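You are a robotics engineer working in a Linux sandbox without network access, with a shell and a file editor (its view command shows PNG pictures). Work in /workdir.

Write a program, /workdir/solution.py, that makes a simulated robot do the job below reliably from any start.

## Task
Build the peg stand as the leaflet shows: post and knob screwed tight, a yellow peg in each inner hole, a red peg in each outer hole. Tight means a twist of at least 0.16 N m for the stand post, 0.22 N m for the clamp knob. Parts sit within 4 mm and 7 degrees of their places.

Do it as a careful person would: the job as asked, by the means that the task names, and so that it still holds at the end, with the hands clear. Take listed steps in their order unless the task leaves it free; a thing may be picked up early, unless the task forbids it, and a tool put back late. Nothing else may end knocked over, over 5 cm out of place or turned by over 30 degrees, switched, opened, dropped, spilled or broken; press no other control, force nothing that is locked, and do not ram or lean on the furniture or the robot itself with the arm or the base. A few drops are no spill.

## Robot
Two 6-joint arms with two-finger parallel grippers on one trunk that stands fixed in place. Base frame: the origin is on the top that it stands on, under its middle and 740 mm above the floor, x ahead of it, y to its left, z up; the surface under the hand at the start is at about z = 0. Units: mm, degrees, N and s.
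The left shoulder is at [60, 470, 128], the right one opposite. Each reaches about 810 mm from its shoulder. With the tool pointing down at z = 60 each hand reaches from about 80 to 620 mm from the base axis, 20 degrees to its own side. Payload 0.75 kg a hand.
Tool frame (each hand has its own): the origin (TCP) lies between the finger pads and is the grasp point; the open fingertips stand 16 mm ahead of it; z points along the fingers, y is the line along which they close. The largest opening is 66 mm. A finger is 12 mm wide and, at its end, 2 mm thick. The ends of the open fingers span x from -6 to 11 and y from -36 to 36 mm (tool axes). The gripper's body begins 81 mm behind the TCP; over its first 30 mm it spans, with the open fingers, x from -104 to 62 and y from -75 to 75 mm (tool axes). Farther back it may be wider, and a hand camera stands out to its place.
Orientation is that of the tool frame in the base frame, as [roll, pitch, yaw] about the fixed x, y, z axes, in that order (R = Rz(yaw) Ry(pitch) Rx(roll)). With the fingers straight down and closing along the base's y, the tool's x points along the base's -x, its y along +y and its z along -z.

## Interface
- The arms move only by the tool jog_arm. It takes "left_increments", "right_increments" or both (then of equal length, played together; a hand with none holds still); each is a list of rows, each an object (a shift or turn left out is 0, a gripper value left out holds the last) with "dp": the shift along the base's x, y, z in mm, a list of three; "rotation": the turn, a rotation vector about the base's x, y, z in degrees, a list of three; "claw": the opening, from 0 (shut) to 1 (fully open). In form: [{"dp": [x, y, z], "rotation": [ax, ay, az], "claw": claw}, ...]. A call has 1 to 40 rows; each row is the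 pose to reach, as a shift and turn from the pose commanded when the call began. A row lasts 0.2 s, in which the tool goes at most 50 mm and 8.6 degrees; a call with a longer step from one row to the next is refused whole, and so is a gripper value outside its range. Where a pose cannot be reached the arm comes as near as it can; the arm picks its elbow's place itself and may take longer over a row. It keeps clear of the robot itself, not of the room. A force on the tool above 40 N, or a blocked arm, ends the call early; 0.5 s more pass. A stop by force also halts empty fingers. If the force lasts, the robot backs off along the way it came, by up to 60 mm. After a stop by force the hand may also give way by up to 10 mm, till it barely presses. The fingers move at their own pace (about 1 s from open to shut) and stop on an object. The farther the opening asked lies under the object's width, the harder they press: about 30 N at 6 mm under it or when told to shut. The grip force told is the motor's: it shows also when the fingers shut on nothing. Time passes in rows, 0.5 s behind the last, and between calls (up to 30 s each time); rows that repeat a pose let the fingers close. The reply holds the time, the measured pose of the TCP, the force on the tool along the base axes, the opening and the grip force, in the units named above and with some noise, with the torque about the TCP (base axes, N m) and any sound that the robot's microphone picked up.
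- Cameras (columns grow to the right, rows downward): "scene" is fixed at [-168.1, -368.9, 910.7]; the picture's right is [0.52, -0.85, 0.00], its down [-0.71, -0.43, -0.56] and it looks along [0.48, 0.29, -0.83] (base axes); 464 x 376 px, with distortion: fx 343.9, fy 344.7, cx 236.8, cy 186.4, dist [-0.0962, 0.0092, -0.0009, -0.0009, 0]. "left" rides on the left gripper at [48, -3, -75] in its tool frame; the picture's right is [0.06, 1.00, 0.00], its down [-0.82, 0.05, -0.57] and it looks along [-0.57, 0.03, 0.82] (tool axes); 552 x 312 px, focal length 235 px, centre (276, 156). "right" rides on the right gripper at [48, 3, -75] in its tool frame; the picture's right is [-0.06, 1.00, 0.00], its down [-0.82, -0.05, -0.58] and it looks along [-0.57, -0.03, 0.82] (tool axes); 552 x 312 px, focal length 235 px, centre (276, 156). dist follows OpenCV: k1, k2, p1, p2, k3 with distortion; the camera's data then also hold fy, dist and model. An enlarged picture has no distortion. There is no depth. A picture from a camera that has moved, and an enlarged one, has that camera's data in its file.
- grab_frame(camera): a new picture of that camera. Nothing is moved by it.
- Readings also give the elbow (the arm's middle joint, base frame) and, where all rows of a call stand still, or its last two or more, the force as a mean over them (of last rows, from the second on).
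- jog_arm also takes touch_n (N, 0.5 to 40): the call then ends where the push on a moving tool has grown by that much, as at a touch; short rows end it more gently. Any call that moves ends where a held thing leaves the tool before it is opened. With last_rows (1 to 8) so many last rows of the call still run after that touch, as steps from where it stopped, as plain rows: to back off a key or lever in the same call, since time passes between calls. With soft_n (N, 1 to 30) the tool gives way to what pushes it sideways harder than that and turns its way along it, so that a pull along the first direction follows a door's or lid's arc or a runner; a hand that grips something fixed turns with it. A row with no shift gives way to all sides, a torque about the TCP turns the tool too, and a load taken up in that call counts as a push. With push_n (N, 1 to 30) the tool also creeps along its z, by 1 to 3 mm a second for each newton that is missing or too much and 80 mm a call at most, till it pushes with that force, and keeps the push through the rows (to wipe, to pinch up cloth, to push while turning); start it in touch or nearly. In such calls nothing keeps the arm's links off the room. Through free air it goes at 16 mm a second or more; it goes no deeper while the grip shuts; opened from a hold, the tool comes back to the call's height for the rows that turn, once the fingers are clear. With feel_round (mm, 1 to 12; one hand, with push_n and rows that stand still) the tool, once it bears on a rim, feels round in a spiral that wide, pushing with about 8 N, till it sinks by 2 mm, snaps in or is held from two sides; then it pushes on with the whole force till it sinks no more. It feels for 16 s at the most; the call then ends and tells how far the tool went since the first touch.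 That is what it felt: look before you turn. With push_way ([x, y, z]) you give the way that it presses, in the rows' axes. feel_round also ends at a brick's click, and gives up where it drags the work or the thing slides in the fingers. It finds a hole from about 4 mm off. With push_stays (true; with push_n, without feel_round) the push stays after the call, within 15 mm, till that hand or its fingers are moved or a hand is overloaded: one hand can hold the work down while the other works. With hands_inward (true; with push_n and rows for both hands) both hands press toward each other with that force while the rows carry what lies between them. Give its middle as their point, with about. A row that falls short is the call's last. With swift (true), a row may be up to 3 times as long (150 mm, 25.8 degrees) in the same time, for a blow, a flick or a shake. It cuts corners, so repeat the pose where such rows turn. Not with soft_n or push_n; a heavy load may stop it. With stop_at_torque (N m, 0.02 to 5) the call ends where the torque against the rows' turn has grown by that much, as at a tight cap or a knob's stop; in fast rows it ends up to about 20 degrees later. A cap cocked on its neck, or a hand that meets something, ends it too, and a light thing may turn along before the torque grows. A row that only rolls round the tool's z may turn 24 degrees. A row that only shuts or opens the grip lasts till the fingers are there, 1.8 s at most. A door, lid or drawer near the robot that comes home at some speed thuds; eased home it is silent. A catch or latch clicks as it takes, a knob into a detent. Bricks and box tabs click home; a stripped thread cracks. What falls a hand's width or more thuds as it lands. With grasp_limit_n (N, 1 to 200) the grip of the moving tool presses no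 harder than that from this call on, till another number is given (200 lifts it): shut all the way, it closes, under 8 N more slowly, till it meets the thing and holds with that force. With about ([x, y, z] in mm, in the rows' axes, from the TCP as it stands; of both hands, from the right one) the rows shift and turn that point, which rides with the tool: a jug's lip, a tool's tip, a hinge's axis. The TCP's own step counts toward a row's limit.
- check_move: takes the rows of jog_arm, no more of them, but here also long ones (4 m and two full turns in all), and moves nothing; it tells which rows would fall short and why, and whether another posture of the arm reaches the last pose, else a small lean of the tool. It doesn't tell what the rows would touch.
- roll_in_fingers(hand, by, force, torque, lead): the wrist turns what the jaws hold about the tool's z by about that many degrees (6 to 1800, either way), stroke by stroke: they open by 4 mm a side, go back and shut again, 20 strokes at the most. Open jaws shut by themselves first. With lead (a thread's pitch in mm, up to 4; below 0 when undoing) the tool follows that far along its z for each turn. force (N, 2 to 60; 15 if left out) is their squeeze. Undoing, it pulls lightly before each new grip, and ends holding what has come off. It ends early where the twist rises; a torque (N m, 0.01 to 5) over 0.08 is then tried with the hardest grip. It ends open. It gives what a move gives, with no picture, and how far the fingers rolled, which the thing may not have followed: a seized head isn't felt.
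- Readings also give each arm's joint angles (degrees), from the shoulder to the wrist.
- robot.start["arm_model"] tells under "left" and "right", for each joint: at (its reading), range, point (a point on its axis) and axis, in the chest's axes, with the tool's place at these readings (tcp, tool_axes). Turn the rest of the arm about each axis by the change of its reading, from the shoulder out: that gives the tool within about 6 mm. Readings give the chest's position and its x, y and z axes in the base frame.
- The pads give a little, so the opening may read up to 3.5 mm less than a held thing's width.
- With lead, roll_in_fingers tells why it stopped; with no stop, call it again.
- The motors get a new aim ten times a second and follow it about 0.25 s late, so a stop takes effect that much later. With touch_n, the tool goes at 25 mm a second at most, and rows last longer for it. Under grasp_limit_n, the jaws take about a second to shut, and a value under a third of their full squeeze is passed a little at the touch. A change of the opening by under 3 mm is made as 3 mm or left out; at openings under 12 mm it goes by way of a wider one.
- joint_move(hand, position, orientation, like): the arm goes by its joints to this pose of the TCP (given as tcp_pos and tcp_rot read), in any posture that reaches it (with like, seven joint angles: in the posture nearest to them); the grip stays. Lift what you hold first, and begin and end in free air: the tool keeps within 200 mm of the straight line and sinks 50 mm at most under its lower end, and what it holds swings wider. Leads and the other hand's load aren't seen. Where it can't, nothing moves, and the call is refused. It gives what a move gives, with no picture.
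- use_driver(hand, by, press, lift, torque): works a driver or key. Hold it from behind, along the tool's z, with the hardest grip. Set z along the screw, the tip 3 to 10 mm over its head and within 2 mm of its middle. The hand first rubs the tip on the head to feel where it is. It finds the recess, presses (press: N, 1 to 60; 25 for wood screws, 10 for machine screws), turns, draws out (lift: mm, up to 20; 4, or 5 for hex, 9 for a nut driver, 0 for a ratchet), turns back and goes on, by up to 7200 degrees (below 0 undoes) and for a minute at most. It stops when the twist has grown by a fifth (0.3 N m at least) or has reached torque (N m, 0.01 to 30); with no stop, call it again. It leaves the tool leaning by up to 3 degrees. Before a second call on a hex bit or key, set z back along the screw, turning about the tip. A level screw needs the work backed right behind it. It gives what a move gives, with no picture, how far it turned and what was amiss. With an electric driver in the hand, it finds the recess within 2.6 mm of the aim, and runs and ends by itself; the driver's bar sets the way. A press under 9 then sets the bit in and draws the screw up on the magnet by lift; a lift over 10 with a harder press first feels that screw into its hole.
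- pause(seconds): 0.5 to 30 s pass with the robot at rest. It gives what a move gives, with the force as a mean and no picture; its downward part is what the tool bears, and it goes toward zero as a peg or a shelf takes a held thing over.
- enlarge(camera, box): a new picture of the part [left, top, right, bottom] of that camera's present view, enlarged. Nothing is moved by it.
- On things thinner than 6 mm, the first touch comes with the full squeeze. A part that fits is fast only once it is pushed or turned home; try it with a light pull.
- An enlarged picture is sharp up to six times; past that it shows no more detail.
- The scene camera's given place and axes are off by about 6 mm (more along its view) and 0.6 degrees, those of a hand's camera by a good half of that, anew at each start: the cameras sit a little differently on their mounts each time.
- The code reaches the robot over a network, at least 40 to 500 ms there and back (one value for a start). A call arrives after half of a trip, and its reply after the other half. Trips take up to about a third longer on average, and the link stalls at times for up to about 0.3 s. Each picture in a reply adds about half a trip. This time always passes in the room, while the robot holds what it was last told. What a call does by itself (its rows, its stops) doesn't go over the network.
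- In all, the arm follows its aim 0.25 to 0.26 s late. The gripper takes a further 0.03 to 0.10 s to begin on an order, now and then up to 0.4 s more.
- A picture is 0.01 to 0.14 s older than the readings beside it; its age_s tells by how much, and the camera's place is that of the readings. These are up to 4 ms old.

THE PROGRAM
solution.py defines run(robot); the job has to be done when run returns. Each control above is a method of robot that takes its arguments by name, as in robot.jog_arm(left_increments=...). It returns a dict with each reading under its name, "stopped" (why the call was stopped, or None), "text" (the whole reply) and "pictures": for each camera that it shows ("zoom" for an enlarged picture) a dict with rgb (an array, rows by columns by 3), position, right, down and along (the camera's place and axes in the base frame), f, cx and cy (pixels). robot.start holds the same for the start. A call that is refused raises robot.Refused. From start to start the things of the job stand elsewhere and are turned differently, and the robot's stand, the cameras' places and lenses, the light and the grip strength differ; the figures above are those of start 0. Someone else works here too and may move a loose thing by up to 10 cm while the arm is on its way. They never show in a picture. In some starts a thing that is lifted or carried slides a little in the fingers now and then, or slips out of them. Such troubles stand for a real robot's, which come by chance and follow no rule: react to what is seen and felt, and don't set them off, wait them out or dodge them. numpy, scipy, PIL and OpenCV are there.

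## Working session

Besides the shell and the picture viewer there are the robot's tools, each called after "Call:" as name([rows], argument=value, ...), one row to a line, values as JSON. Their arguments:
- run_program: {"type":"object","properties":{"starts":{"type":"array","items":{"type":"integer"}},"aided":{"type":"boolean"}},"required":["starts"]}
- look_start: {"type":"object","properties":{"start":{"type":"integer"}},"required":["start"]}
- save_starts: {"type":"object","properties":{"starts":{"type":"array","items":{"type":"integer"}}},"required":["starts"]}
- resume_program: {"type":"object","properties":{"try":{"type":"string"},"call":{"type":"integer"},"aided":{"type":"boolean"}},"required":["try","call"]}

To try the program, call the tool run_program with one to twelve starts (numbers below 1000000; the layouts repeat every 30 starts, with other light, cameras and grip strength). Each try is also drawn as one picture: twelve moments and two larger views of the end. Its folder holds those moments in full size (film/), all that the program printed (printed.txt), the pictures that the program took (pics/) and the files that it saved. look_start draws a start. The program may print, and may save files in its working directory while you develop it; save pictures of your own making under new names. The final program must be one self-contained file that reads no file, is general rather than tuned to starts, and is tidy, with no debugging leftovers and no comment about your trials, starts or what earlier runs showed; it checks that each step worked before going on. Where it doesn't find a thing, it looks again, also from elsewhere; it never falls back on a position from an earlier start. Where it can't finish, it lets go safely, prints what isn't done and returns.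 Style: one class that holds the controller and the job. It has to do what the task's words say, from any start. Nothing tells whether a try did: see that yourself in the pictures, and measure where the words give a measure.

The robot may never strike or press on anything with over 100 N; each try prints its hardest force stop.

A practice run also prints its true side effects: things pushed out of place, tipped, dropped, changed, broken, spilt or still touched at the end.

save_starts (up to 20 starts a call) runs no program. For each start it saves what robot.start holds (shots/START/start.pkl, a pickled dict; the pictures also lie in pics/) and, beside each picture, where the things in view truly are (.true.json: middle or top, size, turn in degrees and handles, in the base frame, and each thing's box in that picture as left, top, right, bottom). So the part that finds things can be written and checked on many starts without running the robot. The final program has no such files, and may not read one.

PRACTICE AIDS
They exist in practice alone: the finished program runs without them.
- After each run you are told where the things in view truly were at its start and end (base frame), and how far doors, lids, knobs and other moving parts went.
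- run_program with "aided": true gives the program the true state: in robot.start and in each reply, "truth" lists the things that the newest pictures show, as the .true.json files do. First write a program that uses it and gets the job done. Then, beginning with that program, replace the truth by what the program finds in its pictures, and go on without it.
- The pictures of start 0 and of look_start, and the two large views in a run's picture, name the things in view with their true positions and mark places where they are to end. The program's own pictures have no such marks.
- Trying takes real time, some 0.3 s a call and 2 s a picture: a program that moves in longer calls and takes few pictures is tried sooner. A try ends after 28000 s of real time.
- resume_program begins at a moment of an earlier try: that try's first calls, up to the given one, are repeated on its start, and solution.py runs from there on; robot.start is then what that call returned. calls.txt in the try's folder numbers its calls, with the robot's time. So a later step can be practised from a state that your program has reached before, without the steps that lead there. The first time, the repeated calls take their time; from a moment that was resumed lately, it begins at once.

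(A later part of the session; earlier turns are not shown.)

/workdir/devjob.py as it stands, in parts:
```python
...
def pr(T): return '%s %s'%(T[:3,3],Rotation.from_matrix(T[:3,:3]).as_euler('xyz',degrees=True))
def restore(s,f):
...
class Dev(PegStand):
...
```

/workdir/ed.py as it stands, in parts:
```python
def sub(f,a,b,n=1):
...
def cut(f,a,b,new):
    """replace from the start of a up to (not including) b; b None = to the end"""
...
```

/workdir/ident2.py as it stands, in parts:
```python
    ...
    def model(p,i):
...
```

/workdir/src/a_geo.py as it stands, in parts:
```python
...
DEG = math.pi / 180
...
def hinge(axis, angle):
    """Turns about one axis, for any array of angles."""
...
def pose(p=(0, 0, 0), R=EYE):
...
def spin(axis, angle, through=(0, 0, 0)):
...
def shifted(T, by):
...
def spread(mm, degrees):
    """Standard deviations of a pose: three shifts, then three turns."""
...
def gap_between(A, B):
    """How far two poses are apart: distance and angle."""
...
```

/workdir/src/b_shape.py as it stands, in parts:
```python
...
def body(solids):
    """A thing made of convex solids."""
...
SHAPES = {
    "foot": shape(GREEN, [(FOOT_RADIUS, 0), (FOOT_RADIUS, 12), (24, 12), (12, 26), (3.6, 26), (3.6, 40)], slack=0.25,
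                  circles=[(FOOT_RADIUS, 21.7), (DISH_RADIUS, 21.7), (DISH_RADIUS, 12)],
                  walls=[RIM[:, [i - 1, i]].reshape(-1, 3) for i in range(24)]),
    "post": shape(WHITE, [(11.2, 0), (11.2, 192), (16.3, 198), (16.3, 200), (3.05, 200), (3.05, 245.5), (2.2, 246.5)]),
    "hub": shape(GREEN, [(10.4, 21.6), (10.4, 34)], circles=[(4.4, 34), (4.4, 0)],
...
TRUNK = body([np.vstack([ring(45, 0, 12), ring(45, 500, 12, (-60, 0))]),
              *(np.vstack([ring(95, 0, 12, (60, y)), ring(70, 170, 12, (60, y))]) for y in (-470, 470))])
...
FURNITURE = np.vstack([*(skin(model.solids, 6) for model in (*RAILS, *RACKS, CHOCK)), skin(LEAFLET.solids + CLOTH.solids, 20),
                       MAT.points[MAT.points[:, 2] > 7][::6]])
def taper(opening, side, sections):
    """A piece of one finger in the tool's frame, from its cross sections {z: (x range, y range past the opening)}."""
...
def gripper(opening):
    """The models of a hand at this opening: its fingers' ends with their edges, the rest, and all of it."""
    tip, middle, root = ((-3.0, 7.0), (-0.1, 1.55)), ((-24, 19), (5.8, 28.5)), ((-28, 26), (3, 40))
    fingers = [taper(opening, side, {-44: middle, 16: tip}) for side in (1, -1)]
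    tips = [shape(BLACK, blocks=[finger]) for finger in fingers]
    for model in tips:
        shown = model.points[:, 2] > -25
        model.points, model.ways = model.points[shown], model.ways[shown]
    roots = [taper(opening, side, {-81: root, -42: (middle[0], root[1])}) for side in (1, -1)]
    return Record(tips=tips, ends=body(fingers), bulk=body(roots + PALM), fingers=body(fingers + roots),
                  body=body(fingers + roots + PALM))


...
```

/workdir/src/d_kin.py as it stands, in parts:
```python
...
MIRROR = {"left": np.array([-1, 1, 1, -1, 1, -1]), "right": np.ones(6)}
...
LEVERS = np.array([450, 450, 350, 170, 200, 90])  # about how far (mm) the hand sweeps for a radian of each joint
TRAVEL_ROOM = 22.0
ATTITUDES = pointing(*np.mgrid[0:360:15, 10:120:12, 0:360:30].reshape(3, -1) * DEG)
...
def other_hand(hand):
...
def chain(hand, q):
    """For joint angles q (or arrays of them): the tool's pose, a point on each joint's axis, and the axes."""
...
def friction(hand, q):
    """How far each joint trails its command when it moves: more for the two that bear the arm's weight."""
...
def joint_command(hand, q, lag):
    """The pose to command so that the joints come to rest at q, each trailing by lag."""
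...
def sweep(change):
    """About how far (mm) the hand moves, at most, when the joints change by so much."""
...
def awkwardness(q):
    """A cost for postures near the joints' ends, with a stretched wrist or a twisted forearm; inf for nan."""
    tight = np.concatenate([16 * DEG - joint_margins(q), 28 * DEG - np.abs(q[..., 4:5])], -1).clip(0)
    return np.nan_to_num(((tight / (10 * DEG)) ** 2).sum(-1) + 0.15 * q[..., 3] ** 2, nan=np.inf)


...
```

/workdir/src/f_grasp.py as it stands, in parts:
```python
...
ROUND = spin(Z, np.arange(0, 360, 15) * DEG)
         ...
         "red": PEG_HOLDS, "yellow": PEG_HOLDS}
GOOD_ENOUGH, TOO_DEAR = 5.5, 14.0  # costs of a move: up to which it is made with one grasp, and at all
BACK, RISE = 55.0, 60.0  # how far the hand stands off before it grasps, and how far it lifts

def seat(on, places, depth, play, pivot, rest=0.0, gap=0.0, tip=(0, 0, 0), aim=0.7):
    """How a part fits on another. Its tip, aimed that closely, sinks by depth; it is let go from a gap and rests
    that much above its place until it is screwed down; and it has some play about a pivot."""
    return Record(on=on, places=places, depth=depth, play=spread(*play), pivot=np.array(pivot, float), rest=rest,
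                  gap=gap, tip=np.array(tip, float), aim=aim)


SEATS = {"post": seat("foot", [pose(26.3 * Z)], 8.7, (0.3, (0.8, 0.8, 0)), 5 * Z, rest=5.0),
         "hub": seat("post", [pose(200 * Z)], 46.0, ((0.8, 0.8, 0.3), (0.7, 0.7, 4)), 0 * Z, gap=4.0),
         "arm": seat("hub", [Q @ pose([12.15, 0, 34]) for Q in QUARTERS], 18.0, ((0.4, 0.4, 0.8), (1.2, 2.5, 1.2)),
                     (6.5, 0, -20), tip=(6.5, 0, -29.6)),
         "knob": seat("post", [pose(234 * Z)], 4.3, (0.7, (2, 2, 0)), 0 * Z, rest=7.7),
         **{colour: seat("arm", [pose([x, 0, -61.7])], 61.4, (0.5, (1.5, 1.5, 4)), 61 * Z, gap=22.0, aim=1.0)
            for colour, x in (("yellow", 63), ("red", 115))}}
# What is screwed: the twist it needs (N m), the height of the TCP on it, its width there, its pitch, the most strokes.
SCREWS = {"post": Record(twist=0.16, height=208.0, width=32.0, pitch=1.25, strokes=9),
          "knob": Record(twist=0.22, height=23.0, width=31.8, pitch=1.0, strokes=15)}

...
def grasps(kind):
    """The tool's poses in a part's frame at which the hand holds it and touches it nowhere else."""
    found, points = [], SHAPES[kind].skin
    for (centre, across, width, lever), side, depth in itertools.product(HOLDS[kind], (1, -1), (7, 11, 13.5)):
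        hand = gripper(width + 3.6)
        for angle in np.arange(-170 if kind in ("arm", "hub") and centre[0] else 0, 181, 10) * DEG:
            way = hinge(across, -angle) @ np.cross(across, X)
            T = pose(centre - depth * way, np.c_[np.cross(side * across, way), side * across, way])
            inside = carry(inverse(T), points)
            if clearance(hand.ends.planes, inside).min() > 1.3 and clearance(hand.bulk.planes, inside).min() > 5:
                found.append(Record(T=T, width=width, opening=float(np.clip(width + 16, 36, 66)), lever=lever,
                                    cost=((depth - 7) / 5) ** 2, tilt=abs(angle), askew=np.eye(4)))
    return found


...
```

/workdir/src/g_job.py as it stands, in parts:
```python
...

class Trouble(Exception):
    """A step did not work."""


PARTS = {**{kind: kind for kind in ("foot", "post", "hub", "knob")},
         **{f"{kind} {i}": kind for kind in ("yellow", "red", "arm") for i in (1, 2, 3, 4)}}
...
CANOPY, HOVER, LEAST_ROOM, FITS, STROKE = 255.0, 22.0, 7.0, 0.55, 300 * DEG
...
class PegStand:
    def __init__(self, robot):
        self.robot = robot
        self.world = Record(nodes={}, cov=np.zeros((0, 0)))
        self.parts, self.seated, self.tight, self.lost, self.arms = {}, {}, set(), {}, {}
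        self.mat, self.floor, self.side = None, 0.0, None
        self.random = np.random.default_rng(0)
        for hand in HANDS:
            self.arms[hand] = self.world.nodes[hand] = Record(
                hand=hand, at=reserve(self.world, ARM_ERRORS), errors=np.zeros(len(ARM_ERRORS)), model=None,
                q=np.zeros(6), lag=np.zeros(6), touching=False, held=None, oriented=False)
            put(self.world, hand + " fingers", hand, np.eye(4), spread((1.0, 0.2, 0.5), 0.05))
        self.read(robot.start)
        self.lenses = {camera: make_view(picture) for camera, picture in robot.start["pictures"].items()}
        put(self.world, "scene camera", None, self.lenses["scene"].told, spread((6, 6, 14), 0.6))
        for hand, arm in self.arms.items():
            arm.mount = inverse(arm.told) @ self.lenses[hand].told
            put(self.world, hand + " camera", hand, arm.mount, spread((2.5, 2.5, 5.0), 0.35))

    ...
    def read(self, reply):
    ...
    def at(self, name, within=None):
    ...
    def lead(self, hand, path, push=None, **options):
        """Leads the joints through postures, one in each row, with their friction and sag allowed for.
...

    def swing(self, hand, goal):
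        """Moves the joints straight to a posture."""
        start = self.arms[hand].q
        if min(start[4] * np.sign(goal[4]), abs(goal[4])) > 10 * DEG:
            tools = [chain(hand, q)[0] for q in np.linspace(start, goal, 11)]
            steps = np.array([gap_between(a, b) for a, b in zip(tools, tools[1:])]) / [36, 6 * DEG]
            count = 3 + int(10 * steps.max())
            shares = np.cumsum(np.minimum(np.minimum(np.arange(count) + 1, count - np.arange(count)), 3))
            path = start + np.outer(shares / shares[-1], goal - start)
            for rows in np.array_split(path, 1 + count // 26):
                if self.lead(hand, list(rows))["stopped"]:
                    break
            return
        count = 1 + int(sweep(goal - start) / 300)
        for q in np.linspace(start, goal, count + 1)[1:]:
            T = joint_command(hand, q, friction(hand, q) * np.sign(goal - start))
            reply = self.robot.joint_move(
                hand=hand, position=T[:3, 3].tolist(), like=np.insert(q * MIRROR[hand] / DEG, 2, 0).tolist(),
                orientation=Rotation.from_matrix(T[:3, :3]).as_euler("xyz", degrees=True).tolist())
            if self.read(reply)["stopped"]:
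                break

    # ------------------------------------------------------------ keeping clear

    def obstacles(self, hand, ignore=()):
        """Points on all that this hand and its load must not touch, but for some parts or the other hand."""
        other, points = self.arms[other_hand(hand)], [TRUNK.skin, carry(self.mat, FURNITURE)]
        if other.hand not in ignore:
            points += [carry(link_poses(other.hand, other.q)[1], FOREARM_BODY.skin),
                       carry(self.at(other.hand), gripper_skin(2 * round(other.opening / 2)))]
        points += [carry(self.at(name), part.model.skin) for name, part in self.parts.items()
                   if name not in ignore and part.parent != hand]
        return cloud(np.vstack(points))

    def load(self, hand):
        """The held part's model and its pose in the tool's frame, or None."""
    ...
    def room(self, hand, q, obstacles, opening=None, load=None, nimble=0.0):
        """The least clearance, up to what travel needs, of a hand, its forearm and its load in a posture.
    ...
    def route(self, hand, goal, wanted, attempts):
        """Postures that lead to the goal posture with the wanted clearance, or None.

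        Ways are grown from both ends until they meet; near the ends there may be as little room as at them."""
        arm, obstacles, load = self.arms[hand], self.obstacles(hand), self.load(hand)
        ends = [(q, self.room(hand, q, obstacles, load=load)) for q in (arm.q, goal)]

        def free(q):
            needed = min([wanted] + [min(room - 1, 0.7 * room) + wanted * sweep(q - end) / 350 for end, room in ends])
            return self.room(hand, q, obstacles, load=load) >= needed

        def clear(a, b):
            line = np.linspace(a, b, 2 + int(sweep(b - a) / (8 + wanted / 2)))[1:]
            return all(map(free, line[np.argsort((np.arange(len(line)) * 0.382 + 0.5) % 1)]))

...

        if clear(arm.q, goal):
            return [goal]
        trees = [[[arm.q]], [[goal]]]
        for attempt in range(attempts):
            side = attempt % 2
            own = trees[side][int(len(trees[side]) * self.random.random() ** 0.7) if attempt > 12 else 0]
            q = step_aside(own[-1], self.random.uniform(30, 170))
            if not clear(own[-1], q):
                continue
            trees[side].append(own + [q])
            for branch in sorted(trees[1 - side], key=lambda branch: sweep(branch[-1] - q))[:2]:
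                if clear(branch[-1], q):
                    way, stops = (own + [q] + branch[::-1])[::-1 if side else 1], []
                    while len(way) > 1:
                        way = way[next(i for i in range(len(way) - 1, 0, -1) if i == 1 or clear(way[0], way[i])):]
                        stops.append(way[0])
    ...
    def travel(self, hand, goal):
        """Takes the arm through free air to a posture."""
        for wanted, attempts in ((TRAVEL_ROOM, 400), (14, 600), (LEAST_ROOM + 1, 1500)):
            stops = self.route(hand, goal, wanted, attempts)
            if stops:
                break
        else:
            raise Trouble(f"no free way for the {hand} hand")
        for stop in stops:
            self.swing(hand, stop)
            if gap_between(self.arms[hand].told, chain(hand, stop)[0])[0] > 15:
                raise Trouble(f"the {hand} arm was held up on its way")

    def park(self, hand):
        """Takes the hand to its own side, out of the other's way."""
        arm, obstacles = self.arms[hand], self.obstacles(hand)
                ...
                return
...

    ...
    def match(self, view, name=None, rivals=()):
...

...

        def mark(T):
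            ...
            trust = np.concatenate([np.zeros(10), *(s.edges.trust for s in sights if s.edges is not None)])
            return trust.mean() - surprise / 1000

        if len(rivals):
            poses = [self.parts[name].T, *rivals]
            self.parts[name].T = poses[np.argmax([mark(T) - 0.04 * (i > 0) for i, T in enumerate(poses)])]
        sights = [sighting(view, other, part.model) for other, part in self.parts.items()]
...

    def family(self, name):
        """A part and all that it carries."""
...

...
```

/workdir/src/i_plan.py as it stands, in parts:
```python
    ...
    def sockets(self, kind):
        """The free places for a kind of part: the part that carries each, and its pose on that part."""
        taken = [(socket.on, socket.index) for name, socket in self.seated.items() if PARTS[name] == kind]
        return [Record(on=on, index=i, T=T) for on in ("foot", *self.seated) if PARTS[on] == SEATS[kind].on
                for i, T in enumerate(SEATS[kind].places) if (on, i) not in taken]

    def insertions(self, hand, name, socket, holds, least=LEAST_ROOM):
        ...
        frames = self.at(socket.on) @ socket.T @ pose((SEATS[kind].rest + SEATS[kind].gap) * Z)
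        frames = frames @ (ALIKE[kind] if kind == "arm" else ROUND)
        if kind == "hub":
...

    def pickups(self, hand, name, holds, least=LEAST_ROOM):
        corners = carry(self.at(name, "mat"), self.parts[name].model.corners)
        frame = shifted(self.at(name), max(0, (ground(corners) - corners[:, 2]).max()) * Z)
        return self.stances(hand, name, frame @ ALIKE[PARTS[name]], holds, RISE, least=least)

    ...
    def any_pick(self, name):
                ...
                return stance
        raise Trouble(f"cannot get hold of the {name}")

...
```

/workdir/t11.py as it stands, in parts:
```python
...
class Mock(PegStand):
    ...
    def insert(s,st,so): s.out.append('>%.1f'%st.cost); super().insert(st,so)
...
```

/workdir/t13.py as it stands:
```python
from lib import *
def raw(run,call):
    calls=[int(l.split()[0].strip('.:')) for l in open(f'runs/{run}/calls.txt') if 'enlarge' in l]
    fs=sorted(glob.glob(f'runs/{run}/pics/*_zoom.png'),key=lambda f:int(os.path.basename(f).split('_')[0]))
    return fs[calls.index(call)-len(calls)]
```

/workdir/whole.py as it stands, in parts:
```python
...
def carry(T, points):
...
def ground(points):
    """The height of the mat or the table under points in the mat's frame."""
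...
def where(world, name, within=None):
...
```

```bash
cd /workdir && rm -f v/m.png; python mt.py v/m.png 2 1.3 runs/036_start72/o/0206.jpg runs/036_start72/o/0212.jpg $(python -c "
from t13 import *
print(raw('036_start72',212),raw('036_start72',217))"); ls v/m.png
```

```text
v/m.png
```

View /workdir/v/m.png

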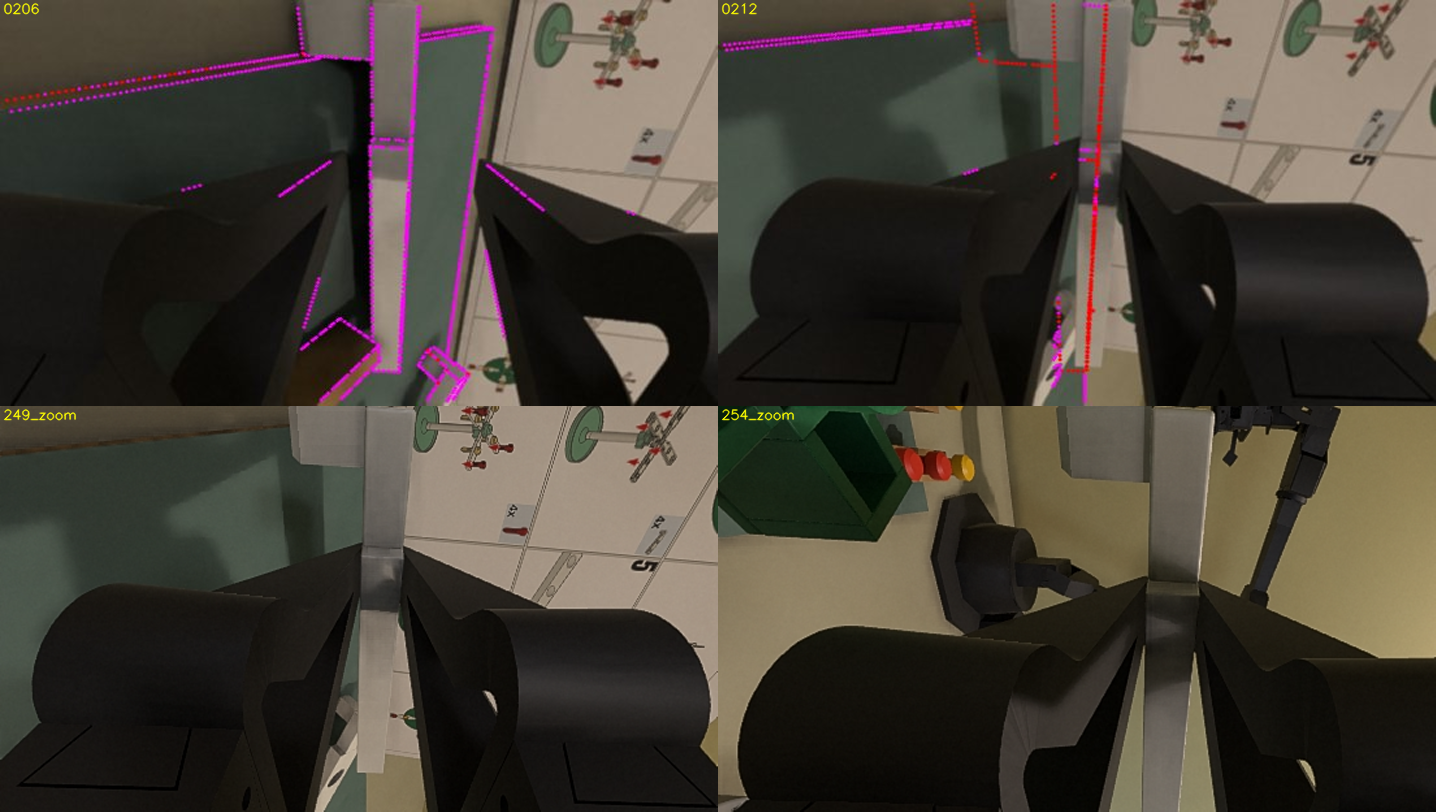

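```bash
cd /workdir && python - <<'E'
from devjob import *
for r,cks in (('76',('01','05','07','08')),('72',('01','07'))):
  for ck in cks:
    s=Dev.__new__(Dev); restore(s,f'runs/036_start{r}/ck_{ck}.pkl'); n='arm 4'
    T=s.at(n,'mat'); c=carry(T,s.parts[n].model.corners); print(r,ck,s.n,pr(T),'sunk %.1f'%(ground(c)-c[:,2]).max(), 'low %.1f'%c[:,2].min())
E
sed -n '/^RESTS/,/^def colour_maps/p;/^def lay_down/,$p' src/f_find.py | awk '!s[$0]++ || $0==""' | head -130
```

```text
76 01 27 [-231.3  320.    31.8] [ -4.5   9.4 -69.5] sunk 2.3 low -2.3
76 05 174 [-238.2  314.2   13.6] [ -1.3   0.6 -68. ] sunk 16.3 low -16.3
76 07 240 [-238.3  314.4   12.1] [ -0.5   0.1 -68. ] sunk 17.6 low -17.6
76 08 252 [-238.4  314.9   11.1] [ -0.   -0.2 -68. ] sunk 18.5 low -18.5
72 01 27 [ 92.6 392.5  26.5] [-39.9  -0.2 -92.2] sunk 7.5 low 0.5
72 07 227 [-142.7  101.7  308.3] [  0.6   0.7 -98.5] sunk -270.5 low 278.5
RESTS = {"foot": [(EYE, 24, 1)], "post": [(LYING, 21, 360), (EYE, 207, 1)],
         "hub": [(EYE, 24, 90), (OVER, 34, 90), (LYING @ hinge(Z, 45 * DEG), 34, 360)],
         "knob": [(EYE, 16, 1), (OVER, 26, 1), (hinge(Y, 115 * DEG), 26, 360)],
         "arm": [(hinge(X, k * DEG), 28, 360) for k in (0, 45, 90, 180, -90, -45)],
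         **{colour: [(EYE, 76, 1), (hinge(Y, 85 * DEG), 17, 360)] for colour in ("red", "yellow")}}


def colour_maps(view):
def lay_down(model, T, known):
    """The pose in which a part comes to rest when it is let down from T."""
    middle, points = carry(T, model.middle), carry(T, model.skin)
    supports = [(m, pose()) for m in (MAT, *RAILS)] + [other for other in known if 0 < height_under(middle[None], [other]) < 60]
    slopes = np.c_[np.ones(len(points)), points[:, :2] - middle[:2]]
    rise, dx, dy = linprog([1, 0, 0], -slopes, points[:, 2] - height_under(points, supports),
                           bounds=[(None, None), *[(-0.25, 0.25)] * 2]).x
    return pose(middle + rise * Z, turn([dy, -dx, 0])) @ pose(-middle) @ T


def test_pose(views, kind, T, sd, known):
    """Fits a part to the pictures from a guess of its pose, and marks the fit from 0 to 1."""
    model, world, sights = SHAPES[kind], Record(nodes={}, cov=np.zeros((0, 0))), []
    part = put(world, "part", None, T, np.zeros(6), model)
    loosen(world, "part", sd)
    for i, stored in enumerate(views):
        view = Record(**{**vars(stored), "camera": i, "screens": stored.robot + [(None, *other) for other in known]})
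        put(world, i, None, view.pose, spread(1.0, 0.05))
        sight = sighting(view, "part", model)
        find_edges(world, sight, None, {})
        if sight.edges is not None and sight.edges.share > 0.25:
            sights.append(sight)
    sights = sorted(sights, key=lambda s: -len(s.edges.points) * s.edges.share)[:5]
    delta, cov, surprise = fit(world, sights, least=0.3)
    absorb(world, delta, cov)
    fitting, count, coloured, outer = 0.0, 15, 0, 8
    for edges, view in [(s.edges, s.view) for s in sights if s.edges is not None]:
        aside = edges.normals * (1.5 + 1.5 * edges.scale[:, None])
        inside, outside = (sample(view.colours[COLOUR[kind]], (edges.pixels + s * aside)[:, None]) for s in (-1, 1))
        fitting, count = fitting + edges.trust.sum(), count + len(edges.trust)
        coloured, outer = coloured + ((inside - outside)[edges.outer] > 0.08).sum(), outer + edges.outer.sum()
    return Record(mark=min(fitting / count - surprise / 1000, coloured / outer + 0.1), T=part.T, cov=world.cov[part.at, part.at])


def find_part(views, kind, known, least):
    """The best fit (in the mat's frame) of one more part of a kind beside the known ones, or None."""
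    model, guesses = SHAPES[kind], []
    alike = [other for other in known if (other[0].tint == model.tint).all()]
    known = known + [(m, pose()) for m in (*RAILS, *RACKS, LEAFLET)]
    maps = {level: mosaic(views, COLOUR[kind], level, alike) for _, level, _ in RESTS[kind]}
    for rest, (_, level, _) in enumerate(RESTS[kind]):
        for T, template in templates(kind, rest):
            score = cv2.filter2D(maps[level], -1, template, borderType=cv2.BORDER_CONSTANT)
            for _ in range(3):
                cell = np.unravel_index(score.argmax(), score.shape)
                place = np.r_[np.array(cell) * STEP - FIELD, 0]
                guesses.append(Record(score=score[cell], rest=rest, T=shifted(T, place), place=place, upright=level > 50))
                cv2.circle(score, (int(cell[1]), int(cell[0])), 8, -1.0, -1)
    guesses = sorted((g for g in guesses if g.score > 0.12), key=lambda g: -g.score)
    for _ in range(6):
        if not guesses:
            break
        first, tried, fits = guesses[0], [], []
        for g in [g for g in guesses if norm(g.place - first.place) < 25 and g.score > 0.9 * first.score - 0.12]:
            if all(g.rest != other.rest or gap_between(g.T, other.T)[1] > 100 * DEG for other in tried):
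                tried.append(g)
                T = shifted(g.T, (MAT_TOP - carry(g.T, model.corners)[:, 2].min()) * Z) if g.upright else lay_down(model, g.T, known)
                fits.append(test_pose(views, kind, T, spread((5, 5, 1), 0.7) if g.upright else spread((4, 4, 5), (5, 5, 4)), known))
        best = max(fits, key=lambda found: found.mark)
        if best.mark > least:
            return best
        guesses = [g for g in guesses if norm(g.place - first.place) >= 25]
    return None
```

```bash
cd /workdir && cat ed.py && cat > e1.py <<'E'
from ed import *
# shapes
sub('b_shape.py','''    return Record(tips=tips, ends=body(fingers), bulk''','''    ends = [taper(opening, side, {-44: middle, 16: ((-4.0, 9.0), tip[1])}) for side in (1, -1)]
    return Record(tips=tips, ends=body(ends), bulk''')
# kinematics
sub('d_kin.py','''    return np.nan_to_num(((tight / (10 * DEG)) ** 2).sum(-1) + 0.15 * q[..., 3] ** 2, nan=np.inf)''',
'''    cost = ((tight / (10 * DEG)) ** 2).sum(-1) + 0.15 * q[..., 3] ** 2
    return np.where(np.abs(q[..., 4]) > STRAIGHT_WRIST, cost, np.inf)''')
sub('d_kin.py','TRAVEL_ROOM = 22.0','TRAVEL_ROOM, STRAIGHT_WRIST = 22.0, 13 * DEG')
# grasps
cut('f_grasp.py','ALIKE = ','GOOD_ENOUGH','''PEGS = ("yellow", "red")
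ALIKE = {**dict.fromkeys(SHAPES, ROUND), **dict.fromkeys(PEGS, ROUND[::12]), "hub": ROUND[::6], "arm": ROUND[:1]}  # turns that change nothing
LOOKALIKES = {"arm": spin(X, np.array([math.pi]), -6 * Z),
              **dict.fromkeys(PEGS, np.concatenate([ROUND[2:12:2], pose(np.outer([5, 10, 16, 23, 30, 38, 46], Z))]))}
# Where the pads may close: the point between them, the line along which they close, the width there, a cost for
# putting the part in when it is held there, and the least and greatest angle of the fingers from straight down.
PEG_HOLDS = [((0, 0, z), T[:3, 1], 25, *rest) for T in ROUND[:12] for z, *rest in ((74, 0, 0, 60), (68, 1, 70, 110))]
HOLDS = {"post": [((0, 0, z), Y, 22, abs(z - 105) / 60, 0, 180) for z in (75, 105, 135)],
         "hub": [((0, 0, 13), Y, 58, 0, 0, 180), ((-21, 0, 13), Y, 17, 0.8, -170, 180)],
         "knob": [((0, 0, 19), Y, 31.8, 0, 0, 70), ((0, 0, 14), Y, 31.8, 1, 80, 120), ((0, 0, 2), Y, 48.4, 3, 0, 180)],
         "arm": [((x, 0, -6), *rest, -170, 180) for x, *rest in ((45, Y, 27, 0), (89, Y, 27, 2.5), (43, Z, 11.3, 0.5), (89, Z, 11.3, 2.5))],
         **dict.fromkeys(PEGS, PEG_HOLDS)}
''')
cut('f_grasp.py','def seat(','SEATS =','''def seat(on, places, depth, play, pivot, rest=0.0, gap=0.0, tip=(0, 0, 0), aim=0.7, keyed=False, snug=0.0):
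    """How a part fits on another. Its tip, aimed that closely, sinks by depth, the last of it snugly; it is let go
    from a gap and rests that much above its place until it is screwed down; it has some play about a pivot; and
    unless it is keyed, it may be turned any way about its axis."""
    return Record(on=on, places=places, depth=depth, play=spread(*play), pivot=np.array(pivot, float), rest=rest,
                  gap=gap, tip=np.array(tip, float), aim=aim, keyed=keyed, snug=snug)


''')
sub('f_grasp.py','tip=(6.5, 0, -29.6)),','tip=(6.5, 0, -29.6), keyed=True),')
sub('f_grasp.py','''61 * Z, gap=22.0, aim=1.0)
            for colour, x in (("yellow", 63), ("red", 115))}}''','''61 * Z, aim=1.0, keyed=True, snug=14.0)
            for colour, x in zip(PEGS, (63, 115))}}''')
sub('f_grasp.py','height=23.0, width=31.8, pitch=1.0, strokes=15','height=24.5, width=31.8, pitch=1.0, strokes=17')
sub('f_grasp.py','pitch=1.25, strokes=9','pitch=1.25, strokes=11')
sub('f_grasp.py','for (centre, across, width, lever), side, depth','for (centre, across, width, lever, least, most), side, depth')
sub('f_grasp.py','''np.arange(-170 if kind in ("arm", "hub") and centre[0] else 0, 181, 10) * DEG:
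            way = hinge(across, -angle) @ np.cross(across, X)
            T = pose(centre - depth * way, np.c_[np.cross(side * across, way), side * across, way])''','''np.arange(least, most + 1, 10) * DEG:
            way = hinge(across, -angle) @ (Y if across[2] else -Z)
            T = pose(centre, np.c_[np.cross(side * across, way), side * across, way]) @ pose([-1.5, 0, -depth])''')
# job
cut('g_job.py','class Trouble','PARTS =','''Trouble = RuntimeError  # raised where a step did not work
''')
sub('g_job.py','self.mat, self.floor, self.side = None, 0.0, None','self.mat, self.floor, self.side, self.inspected = None, 0.0, None, False')
cut('g_job.py','    def swing(','    # ------------------------------------------------------------ keeping clear','''    def hop(self, hand, goal):
        """Lets the robot itself take the joints to a posture, which it can do through a straight wrist."""
        T = joint_command(hand, goal, friction(hand, goal) * np.sign(goal - self.arms[hand].q))
        self.arms[hand].touching = False
        return self.read(self.robot.joint_move(
            hand=hand, position=T[:3, 3].tolist(), like=np.insert(goal * MIRROR[hand] / DEG, 2, 0).tolist(),
            orientation=Rotation.from_matrix(T[:3, :3]).as_euler("xyz", degrees=True).tolist()))

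    def swing(self, hand, goal):
        """Moves the joints straight to a posture, and tells whether they got there."""
        start = self.arms[hand].q
        if min(start[4] * np.sign(goal[4]), abs(goal[4])) > 10 * DEG:
            tools = chain(hand, np.linspace(start, goal, 11))[0]
            steps = np.array([gap_between(a, b) for a, b in zip(tools, tools[1:])]) / [36, 6 * DEG]
            count = 3 + int(10 * steps.max())
            shares = np.cumsum(np.minimum(np.minimum(np.arange(count) + 1, count - np.arange(count)), 3))
            path = start + np.outer(shares / shares[-1], goal - start)
            moves = (self.lead(hand, list(rows)) for rows in np.array_split(path, 1 + count // 26))
        else:
            line = np.linspace(start, goal, 101)
            bent = np.r_[np.flatnonzero(np.abs(line[:, 4]) > STRAIGHT_WRIST), 100]
            stops = {bent[np.abs(bent - i).argmin()] for i in np.linspace(0, 100, 2 + int(sweep(goal - start) / 300))[1:]}
            moves = (self.hop(hand, line[i]) for i in sorted(stops))
        with contextlib.suppress(self.robot.Refused):
            for reply in moves:
                if reply["stopped"]:
                    raise Trouble(f"the {hand} arm was stopped on its way")
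        return gap_between(self.arms[hand].told, chain(hand, goal)[0])[0] < 22

''')
sub('g_job.py','''but for some parts or the other hand."""
        other, points = self.arms[other_hand(hand)], [TRUNK.skin, carry(self.mat, FURNITURE)]''','''but for some parts, the trunk or the other hand."""
        other, points = self.arms[other_hand(hand)], [carry(self.mat, FURNITURE)] + [TRUNK.skin] * ("trunk" not in ignore)''')
cut('g_job.py','''        arm, obstacles, load = self.arms[hand], self.obstacles(hand), self.load(hand)
        ends =''','        def clear(a, b):','''        arm, load, checks = self.arms[hand], self.load(hand), {}
        for obstacles in (self.obstacles(hand, ("trunk",)), self.obstacles(hand)):
            checks[tuple(self.room(hand, q, obstacles, load=load) for q in (arm.q, goal))] = obstacles

        def free(q):
            away = wanted * sweep(q - [arm.q, goal]) / 350
            return all(self.room(hand, q, obstacles, load=load) >= min(wanted, *(away + [min(room - 1, 0.7 * room) for room in rooms]))
                       for rooms, obstacles in checks.items())

''')
sub('g_job.py','''            if not clear(own[-1], q):''','''            if abs(q[4]) < STRAIGHT_WRIST or q[2] < min(35 * DEG, own[-1][2]) or not clear(own[-1], q):''')
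cut('g_job.py','        for wanted, attempts in ((TRAVEL_ROOM','    def park(','''        for _ in range(3):
            efforts = ((TRAVEL_ROOM, 400), (14, 600), (LEAST_ROOM + 1, 1500))
            stops = next(filter(None, (self.route(hand, goal, *effort) for effort in efforts)), None)
            if not stops:
                break
            if all(self.swing(hand, stop) for stop in stops):
                return
        raise Trouble(f"no free way for the {hand} hand")

''')
sub('g_job.py','''            return trust.mean() - surprise / 1000
''','''            return trust.mean() - surprise / 1000 - max(0, self.sunk(name) - 6) / 50
''')
sub('g_job.py','''            poses = [self.parts[name].T, *rivals]
            self.parts[name].T = poses[np.argmax([mark(T) - 0.04 * (i > 0) for i, T in enumerate(poses)])]''','''            poses = [self.parts[name].T, *rivals]
            self.parts[name].T = poses[np.argmax([max(mark(poses[0]) + 0.04, 0.45), *map(mark, rivals)])]''')
sub('g_job.py','''    def family(self, name):''','''    def sunk(self, name):
        """How far a part, as it is thought to lie, reaches into the mat or the table."""
        corners = carry(self.at(name, "mat"), self.parts[name].model.corners)
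        return max(0, (ground(1.02 * corners) - corners[:, 2]).max())

    def family(self, name):''')
# planning
sub('i_plan.py','Record(on=on, index=i, T=T) for on in ("foot", *self.seated) if PARTS[on] == SEATS[kind].on\n                for','Record(on=on, index=i, T=T, proud=0.0, presses=0) for on in ("foot", *self.seated) if PARTS[on] == SEATS[kind].on\n                for')
sub('i_plan.py','the part that carries each, and its pose on that part."""','the part that carries each, its pose on that part, and how far a\n        part in it stands proud."""')
sub('i_plan.py','(ALIKE[kind] if kind == "arm" else ROUND)','(ALIKE[kind] if SEATS[kind].keyed else ROUND)')
sub('i_plan.py','''        corners = carry(self.at(name, "mat"), self.parts[name].model.corners)
        frame = shifted(self.at(name), max(0, (ground(corners) - corners[:, 2]).max()) * Z)''','''        frame = shifted(self.at(name), min(self.sunk(name), 2.5) * Z)''')
sub('i_plan.py','''        raise Trouble(f"cannot get hold of the {name}")''','''        if self.parts[name].parent == "mat":
            self.forget(name)
        raise Trouble(f"cannot get hold of the {name}")''')
E
python e1.py; cat t11.py; wc mock.py; sed -n '/^def pose/,/^def inverse/p;/^def pointing/,/^$/p;/^def wrap/,/^$/p' src/a_geo.py | head -50
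```

```text
def sub(f,a,b,n=1):
    f='/workdir/src/'+f if not f.startswith(('/','.')) else f
    s=open(f).read(); assert s.count(a)>=1,(f,a); assert n==0 or s.count(a)==1,('many',f,a); open(f,'w').write(s.replace(a,b))
def cut(f,a,b,new):
    """replace from the start of a up to (not including) b; b None = to the end"""
    f='/workdir/src/'+f if not f.startswith(('/','.')) else f
    s=open(f).read(); i=s.index(a); j=len(s) if b is None else s.index(b,i+1); open(f,'w').write(s[:i]+new+s[j:])
from mock import *
import traceback
lib.note=lambda *a:0
class Mock(PegStand):
    def twist(s,h): return 1.0
    def lead(s,h,path,push=None,**k):
        if np.abs(np.diff([s.arms[h].q,*path],axis=0))[:,:5].max()>25*DEG: s.out.append('JUMP')
        setq(s,h,path[-1]); s.t+=.2*len(path)+.9; s.k+=('stop_at_torque' in k)
        return {'stopped':'torque' if 'stop_at_torque' in k and s.k%4==0 else None}
    def swing(s,h,g): s.t+=1.5+np.abs(g-s.arms[h].q)@LEVERS/250; setq(s,h,g)
    def set_jaws(s,h,o,force=200):
        a=s.arms[h]; s.t+=1.5
        if o==0:
            P=carry(inverse(s.at(h)),np.vstack([carry(s.at(n),skin(p.model.solids,2) if norm(carry(s.at(n),p.model.middle)-s.at(h)[:3,3])<p.model.radius+10 else p.model.skin) for n,p in s.parts.items()]))
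            P=P[(abs(P[:,0]-2)<5)&(P[:,2]<16)&(P[:,2]>-10)&(abs(P[:,1])<33)]; o=np.ptp(P[:,1])-1 if len(P) else 0
        a.opening=o; a.model=gripper(round(o*2)/2)
    def picture(s,*a,**k): s.t+=.4; s.pics+=1
    def match(s,*a,**k): return collections.defaultdict(lambda:.8)
    def pick(s,n,st): s.out.append('%s%s'%(n[0].upper(),desc(s,st))); super().pick(n,st)
    def put_down(s,st): s.out.append('down'); super().put_down(st)
    def insert(s,st,so): s.out.append('>%.1f'%st.cost); super().insert(st,so)
    def slide_stand(s,*a): s.out.append('slide'); super().slide_stand(*a)
    def screw(s,n): s.out.append('screw'); s.k=0; super().screw(n)
for s in [int(a) for a in sys.argv[1:]]:
    if not os.path.exists(f'v/state{s}.pkl'): continue
    j=load(s,Mock); j.lost={}; j.out=[]; j.t=j.pics=j.k=0; t=time.time(); bad=0
    for n in PARTS:
        if n not in j.parts: j.parts[n]=put(j.world,n,'mat',pose([100,100,0])@lying('arm')[3],np.ones(6),SHAPES[PARTS[n]])
    for i in range(60):
        step=j.next_step()
        if not step or bad>2: break
        try: step()
        except Trouble as e:
            j.out.append('!!%s@%s'%(e,traceback.extract_tb(e.__traceback__)[-3].name)); bad+=1; j.recover()
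    import re
    print(s,re.sub(r'[YRA][lr][01]\.\d\(t\d+ w[12]5\) >[01]\.\d','.',' '.join(j.out)).replace(' w25','').replace(' w22',''),'| sim %.0f pics %d cpu %.0f'%(j.t,j.pics,time.time()-t),flush=True)
  20   65 1098 mock.py
def pose(p=(0, 0, 0), R=EYE):
    T = np.zeros((np.shape(p)[:-1] or R.shape[:-2]) + (4, 4))
    T[..., :3, :3], T[..., :3, 3], T[..., 3, 3] = R, p, 1
    return T


def spin(axis, angle, through=(0, 0, 0)):
    R = hinge(axis, angle)
    return pose(through - R @ through, R)


def carry(T, points):
    return np.asarray(points, float) @ T[:3, :3].T + T[:3, 3]


def shifted(T, by):
    return pose(T[..., :3, 3] + by, T[..., :3, :3])


def nudge(delta):
    return pose(delta[:3], turn(delta[3:]))


def cross_matrix(v):
    return np.array([[0, -v[2], v[1]], [v[2], 0, -v[0]], [-v[1], v[0], 0]])


def adjoint(T):
    A = np.zeros((6, 6))
    A[:3, :3] = A[3:, 3:] = T[:3, :3]
    A[:3, 3:] = cross_matrix(T[:3, 3]) @ T[:3, :3]
    return A


def angle_between(a, b):
    return math.acos(np.clip(unit(a) @ unit(b), -1, 1))


def shortest_turn(a, b):
    axis = np.cross(a, b)
    if norm(axis) < 1e-9:
        axis = np.cross(a, X if abs(unit(a)[0]) < 0.9 else Y)
    return turn(unit(axis) * angle_between(a, b))


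def bearing(v):
    return math.atan2(v[1], v[0])


def wrap(angle, period=2 * math.pi):
```

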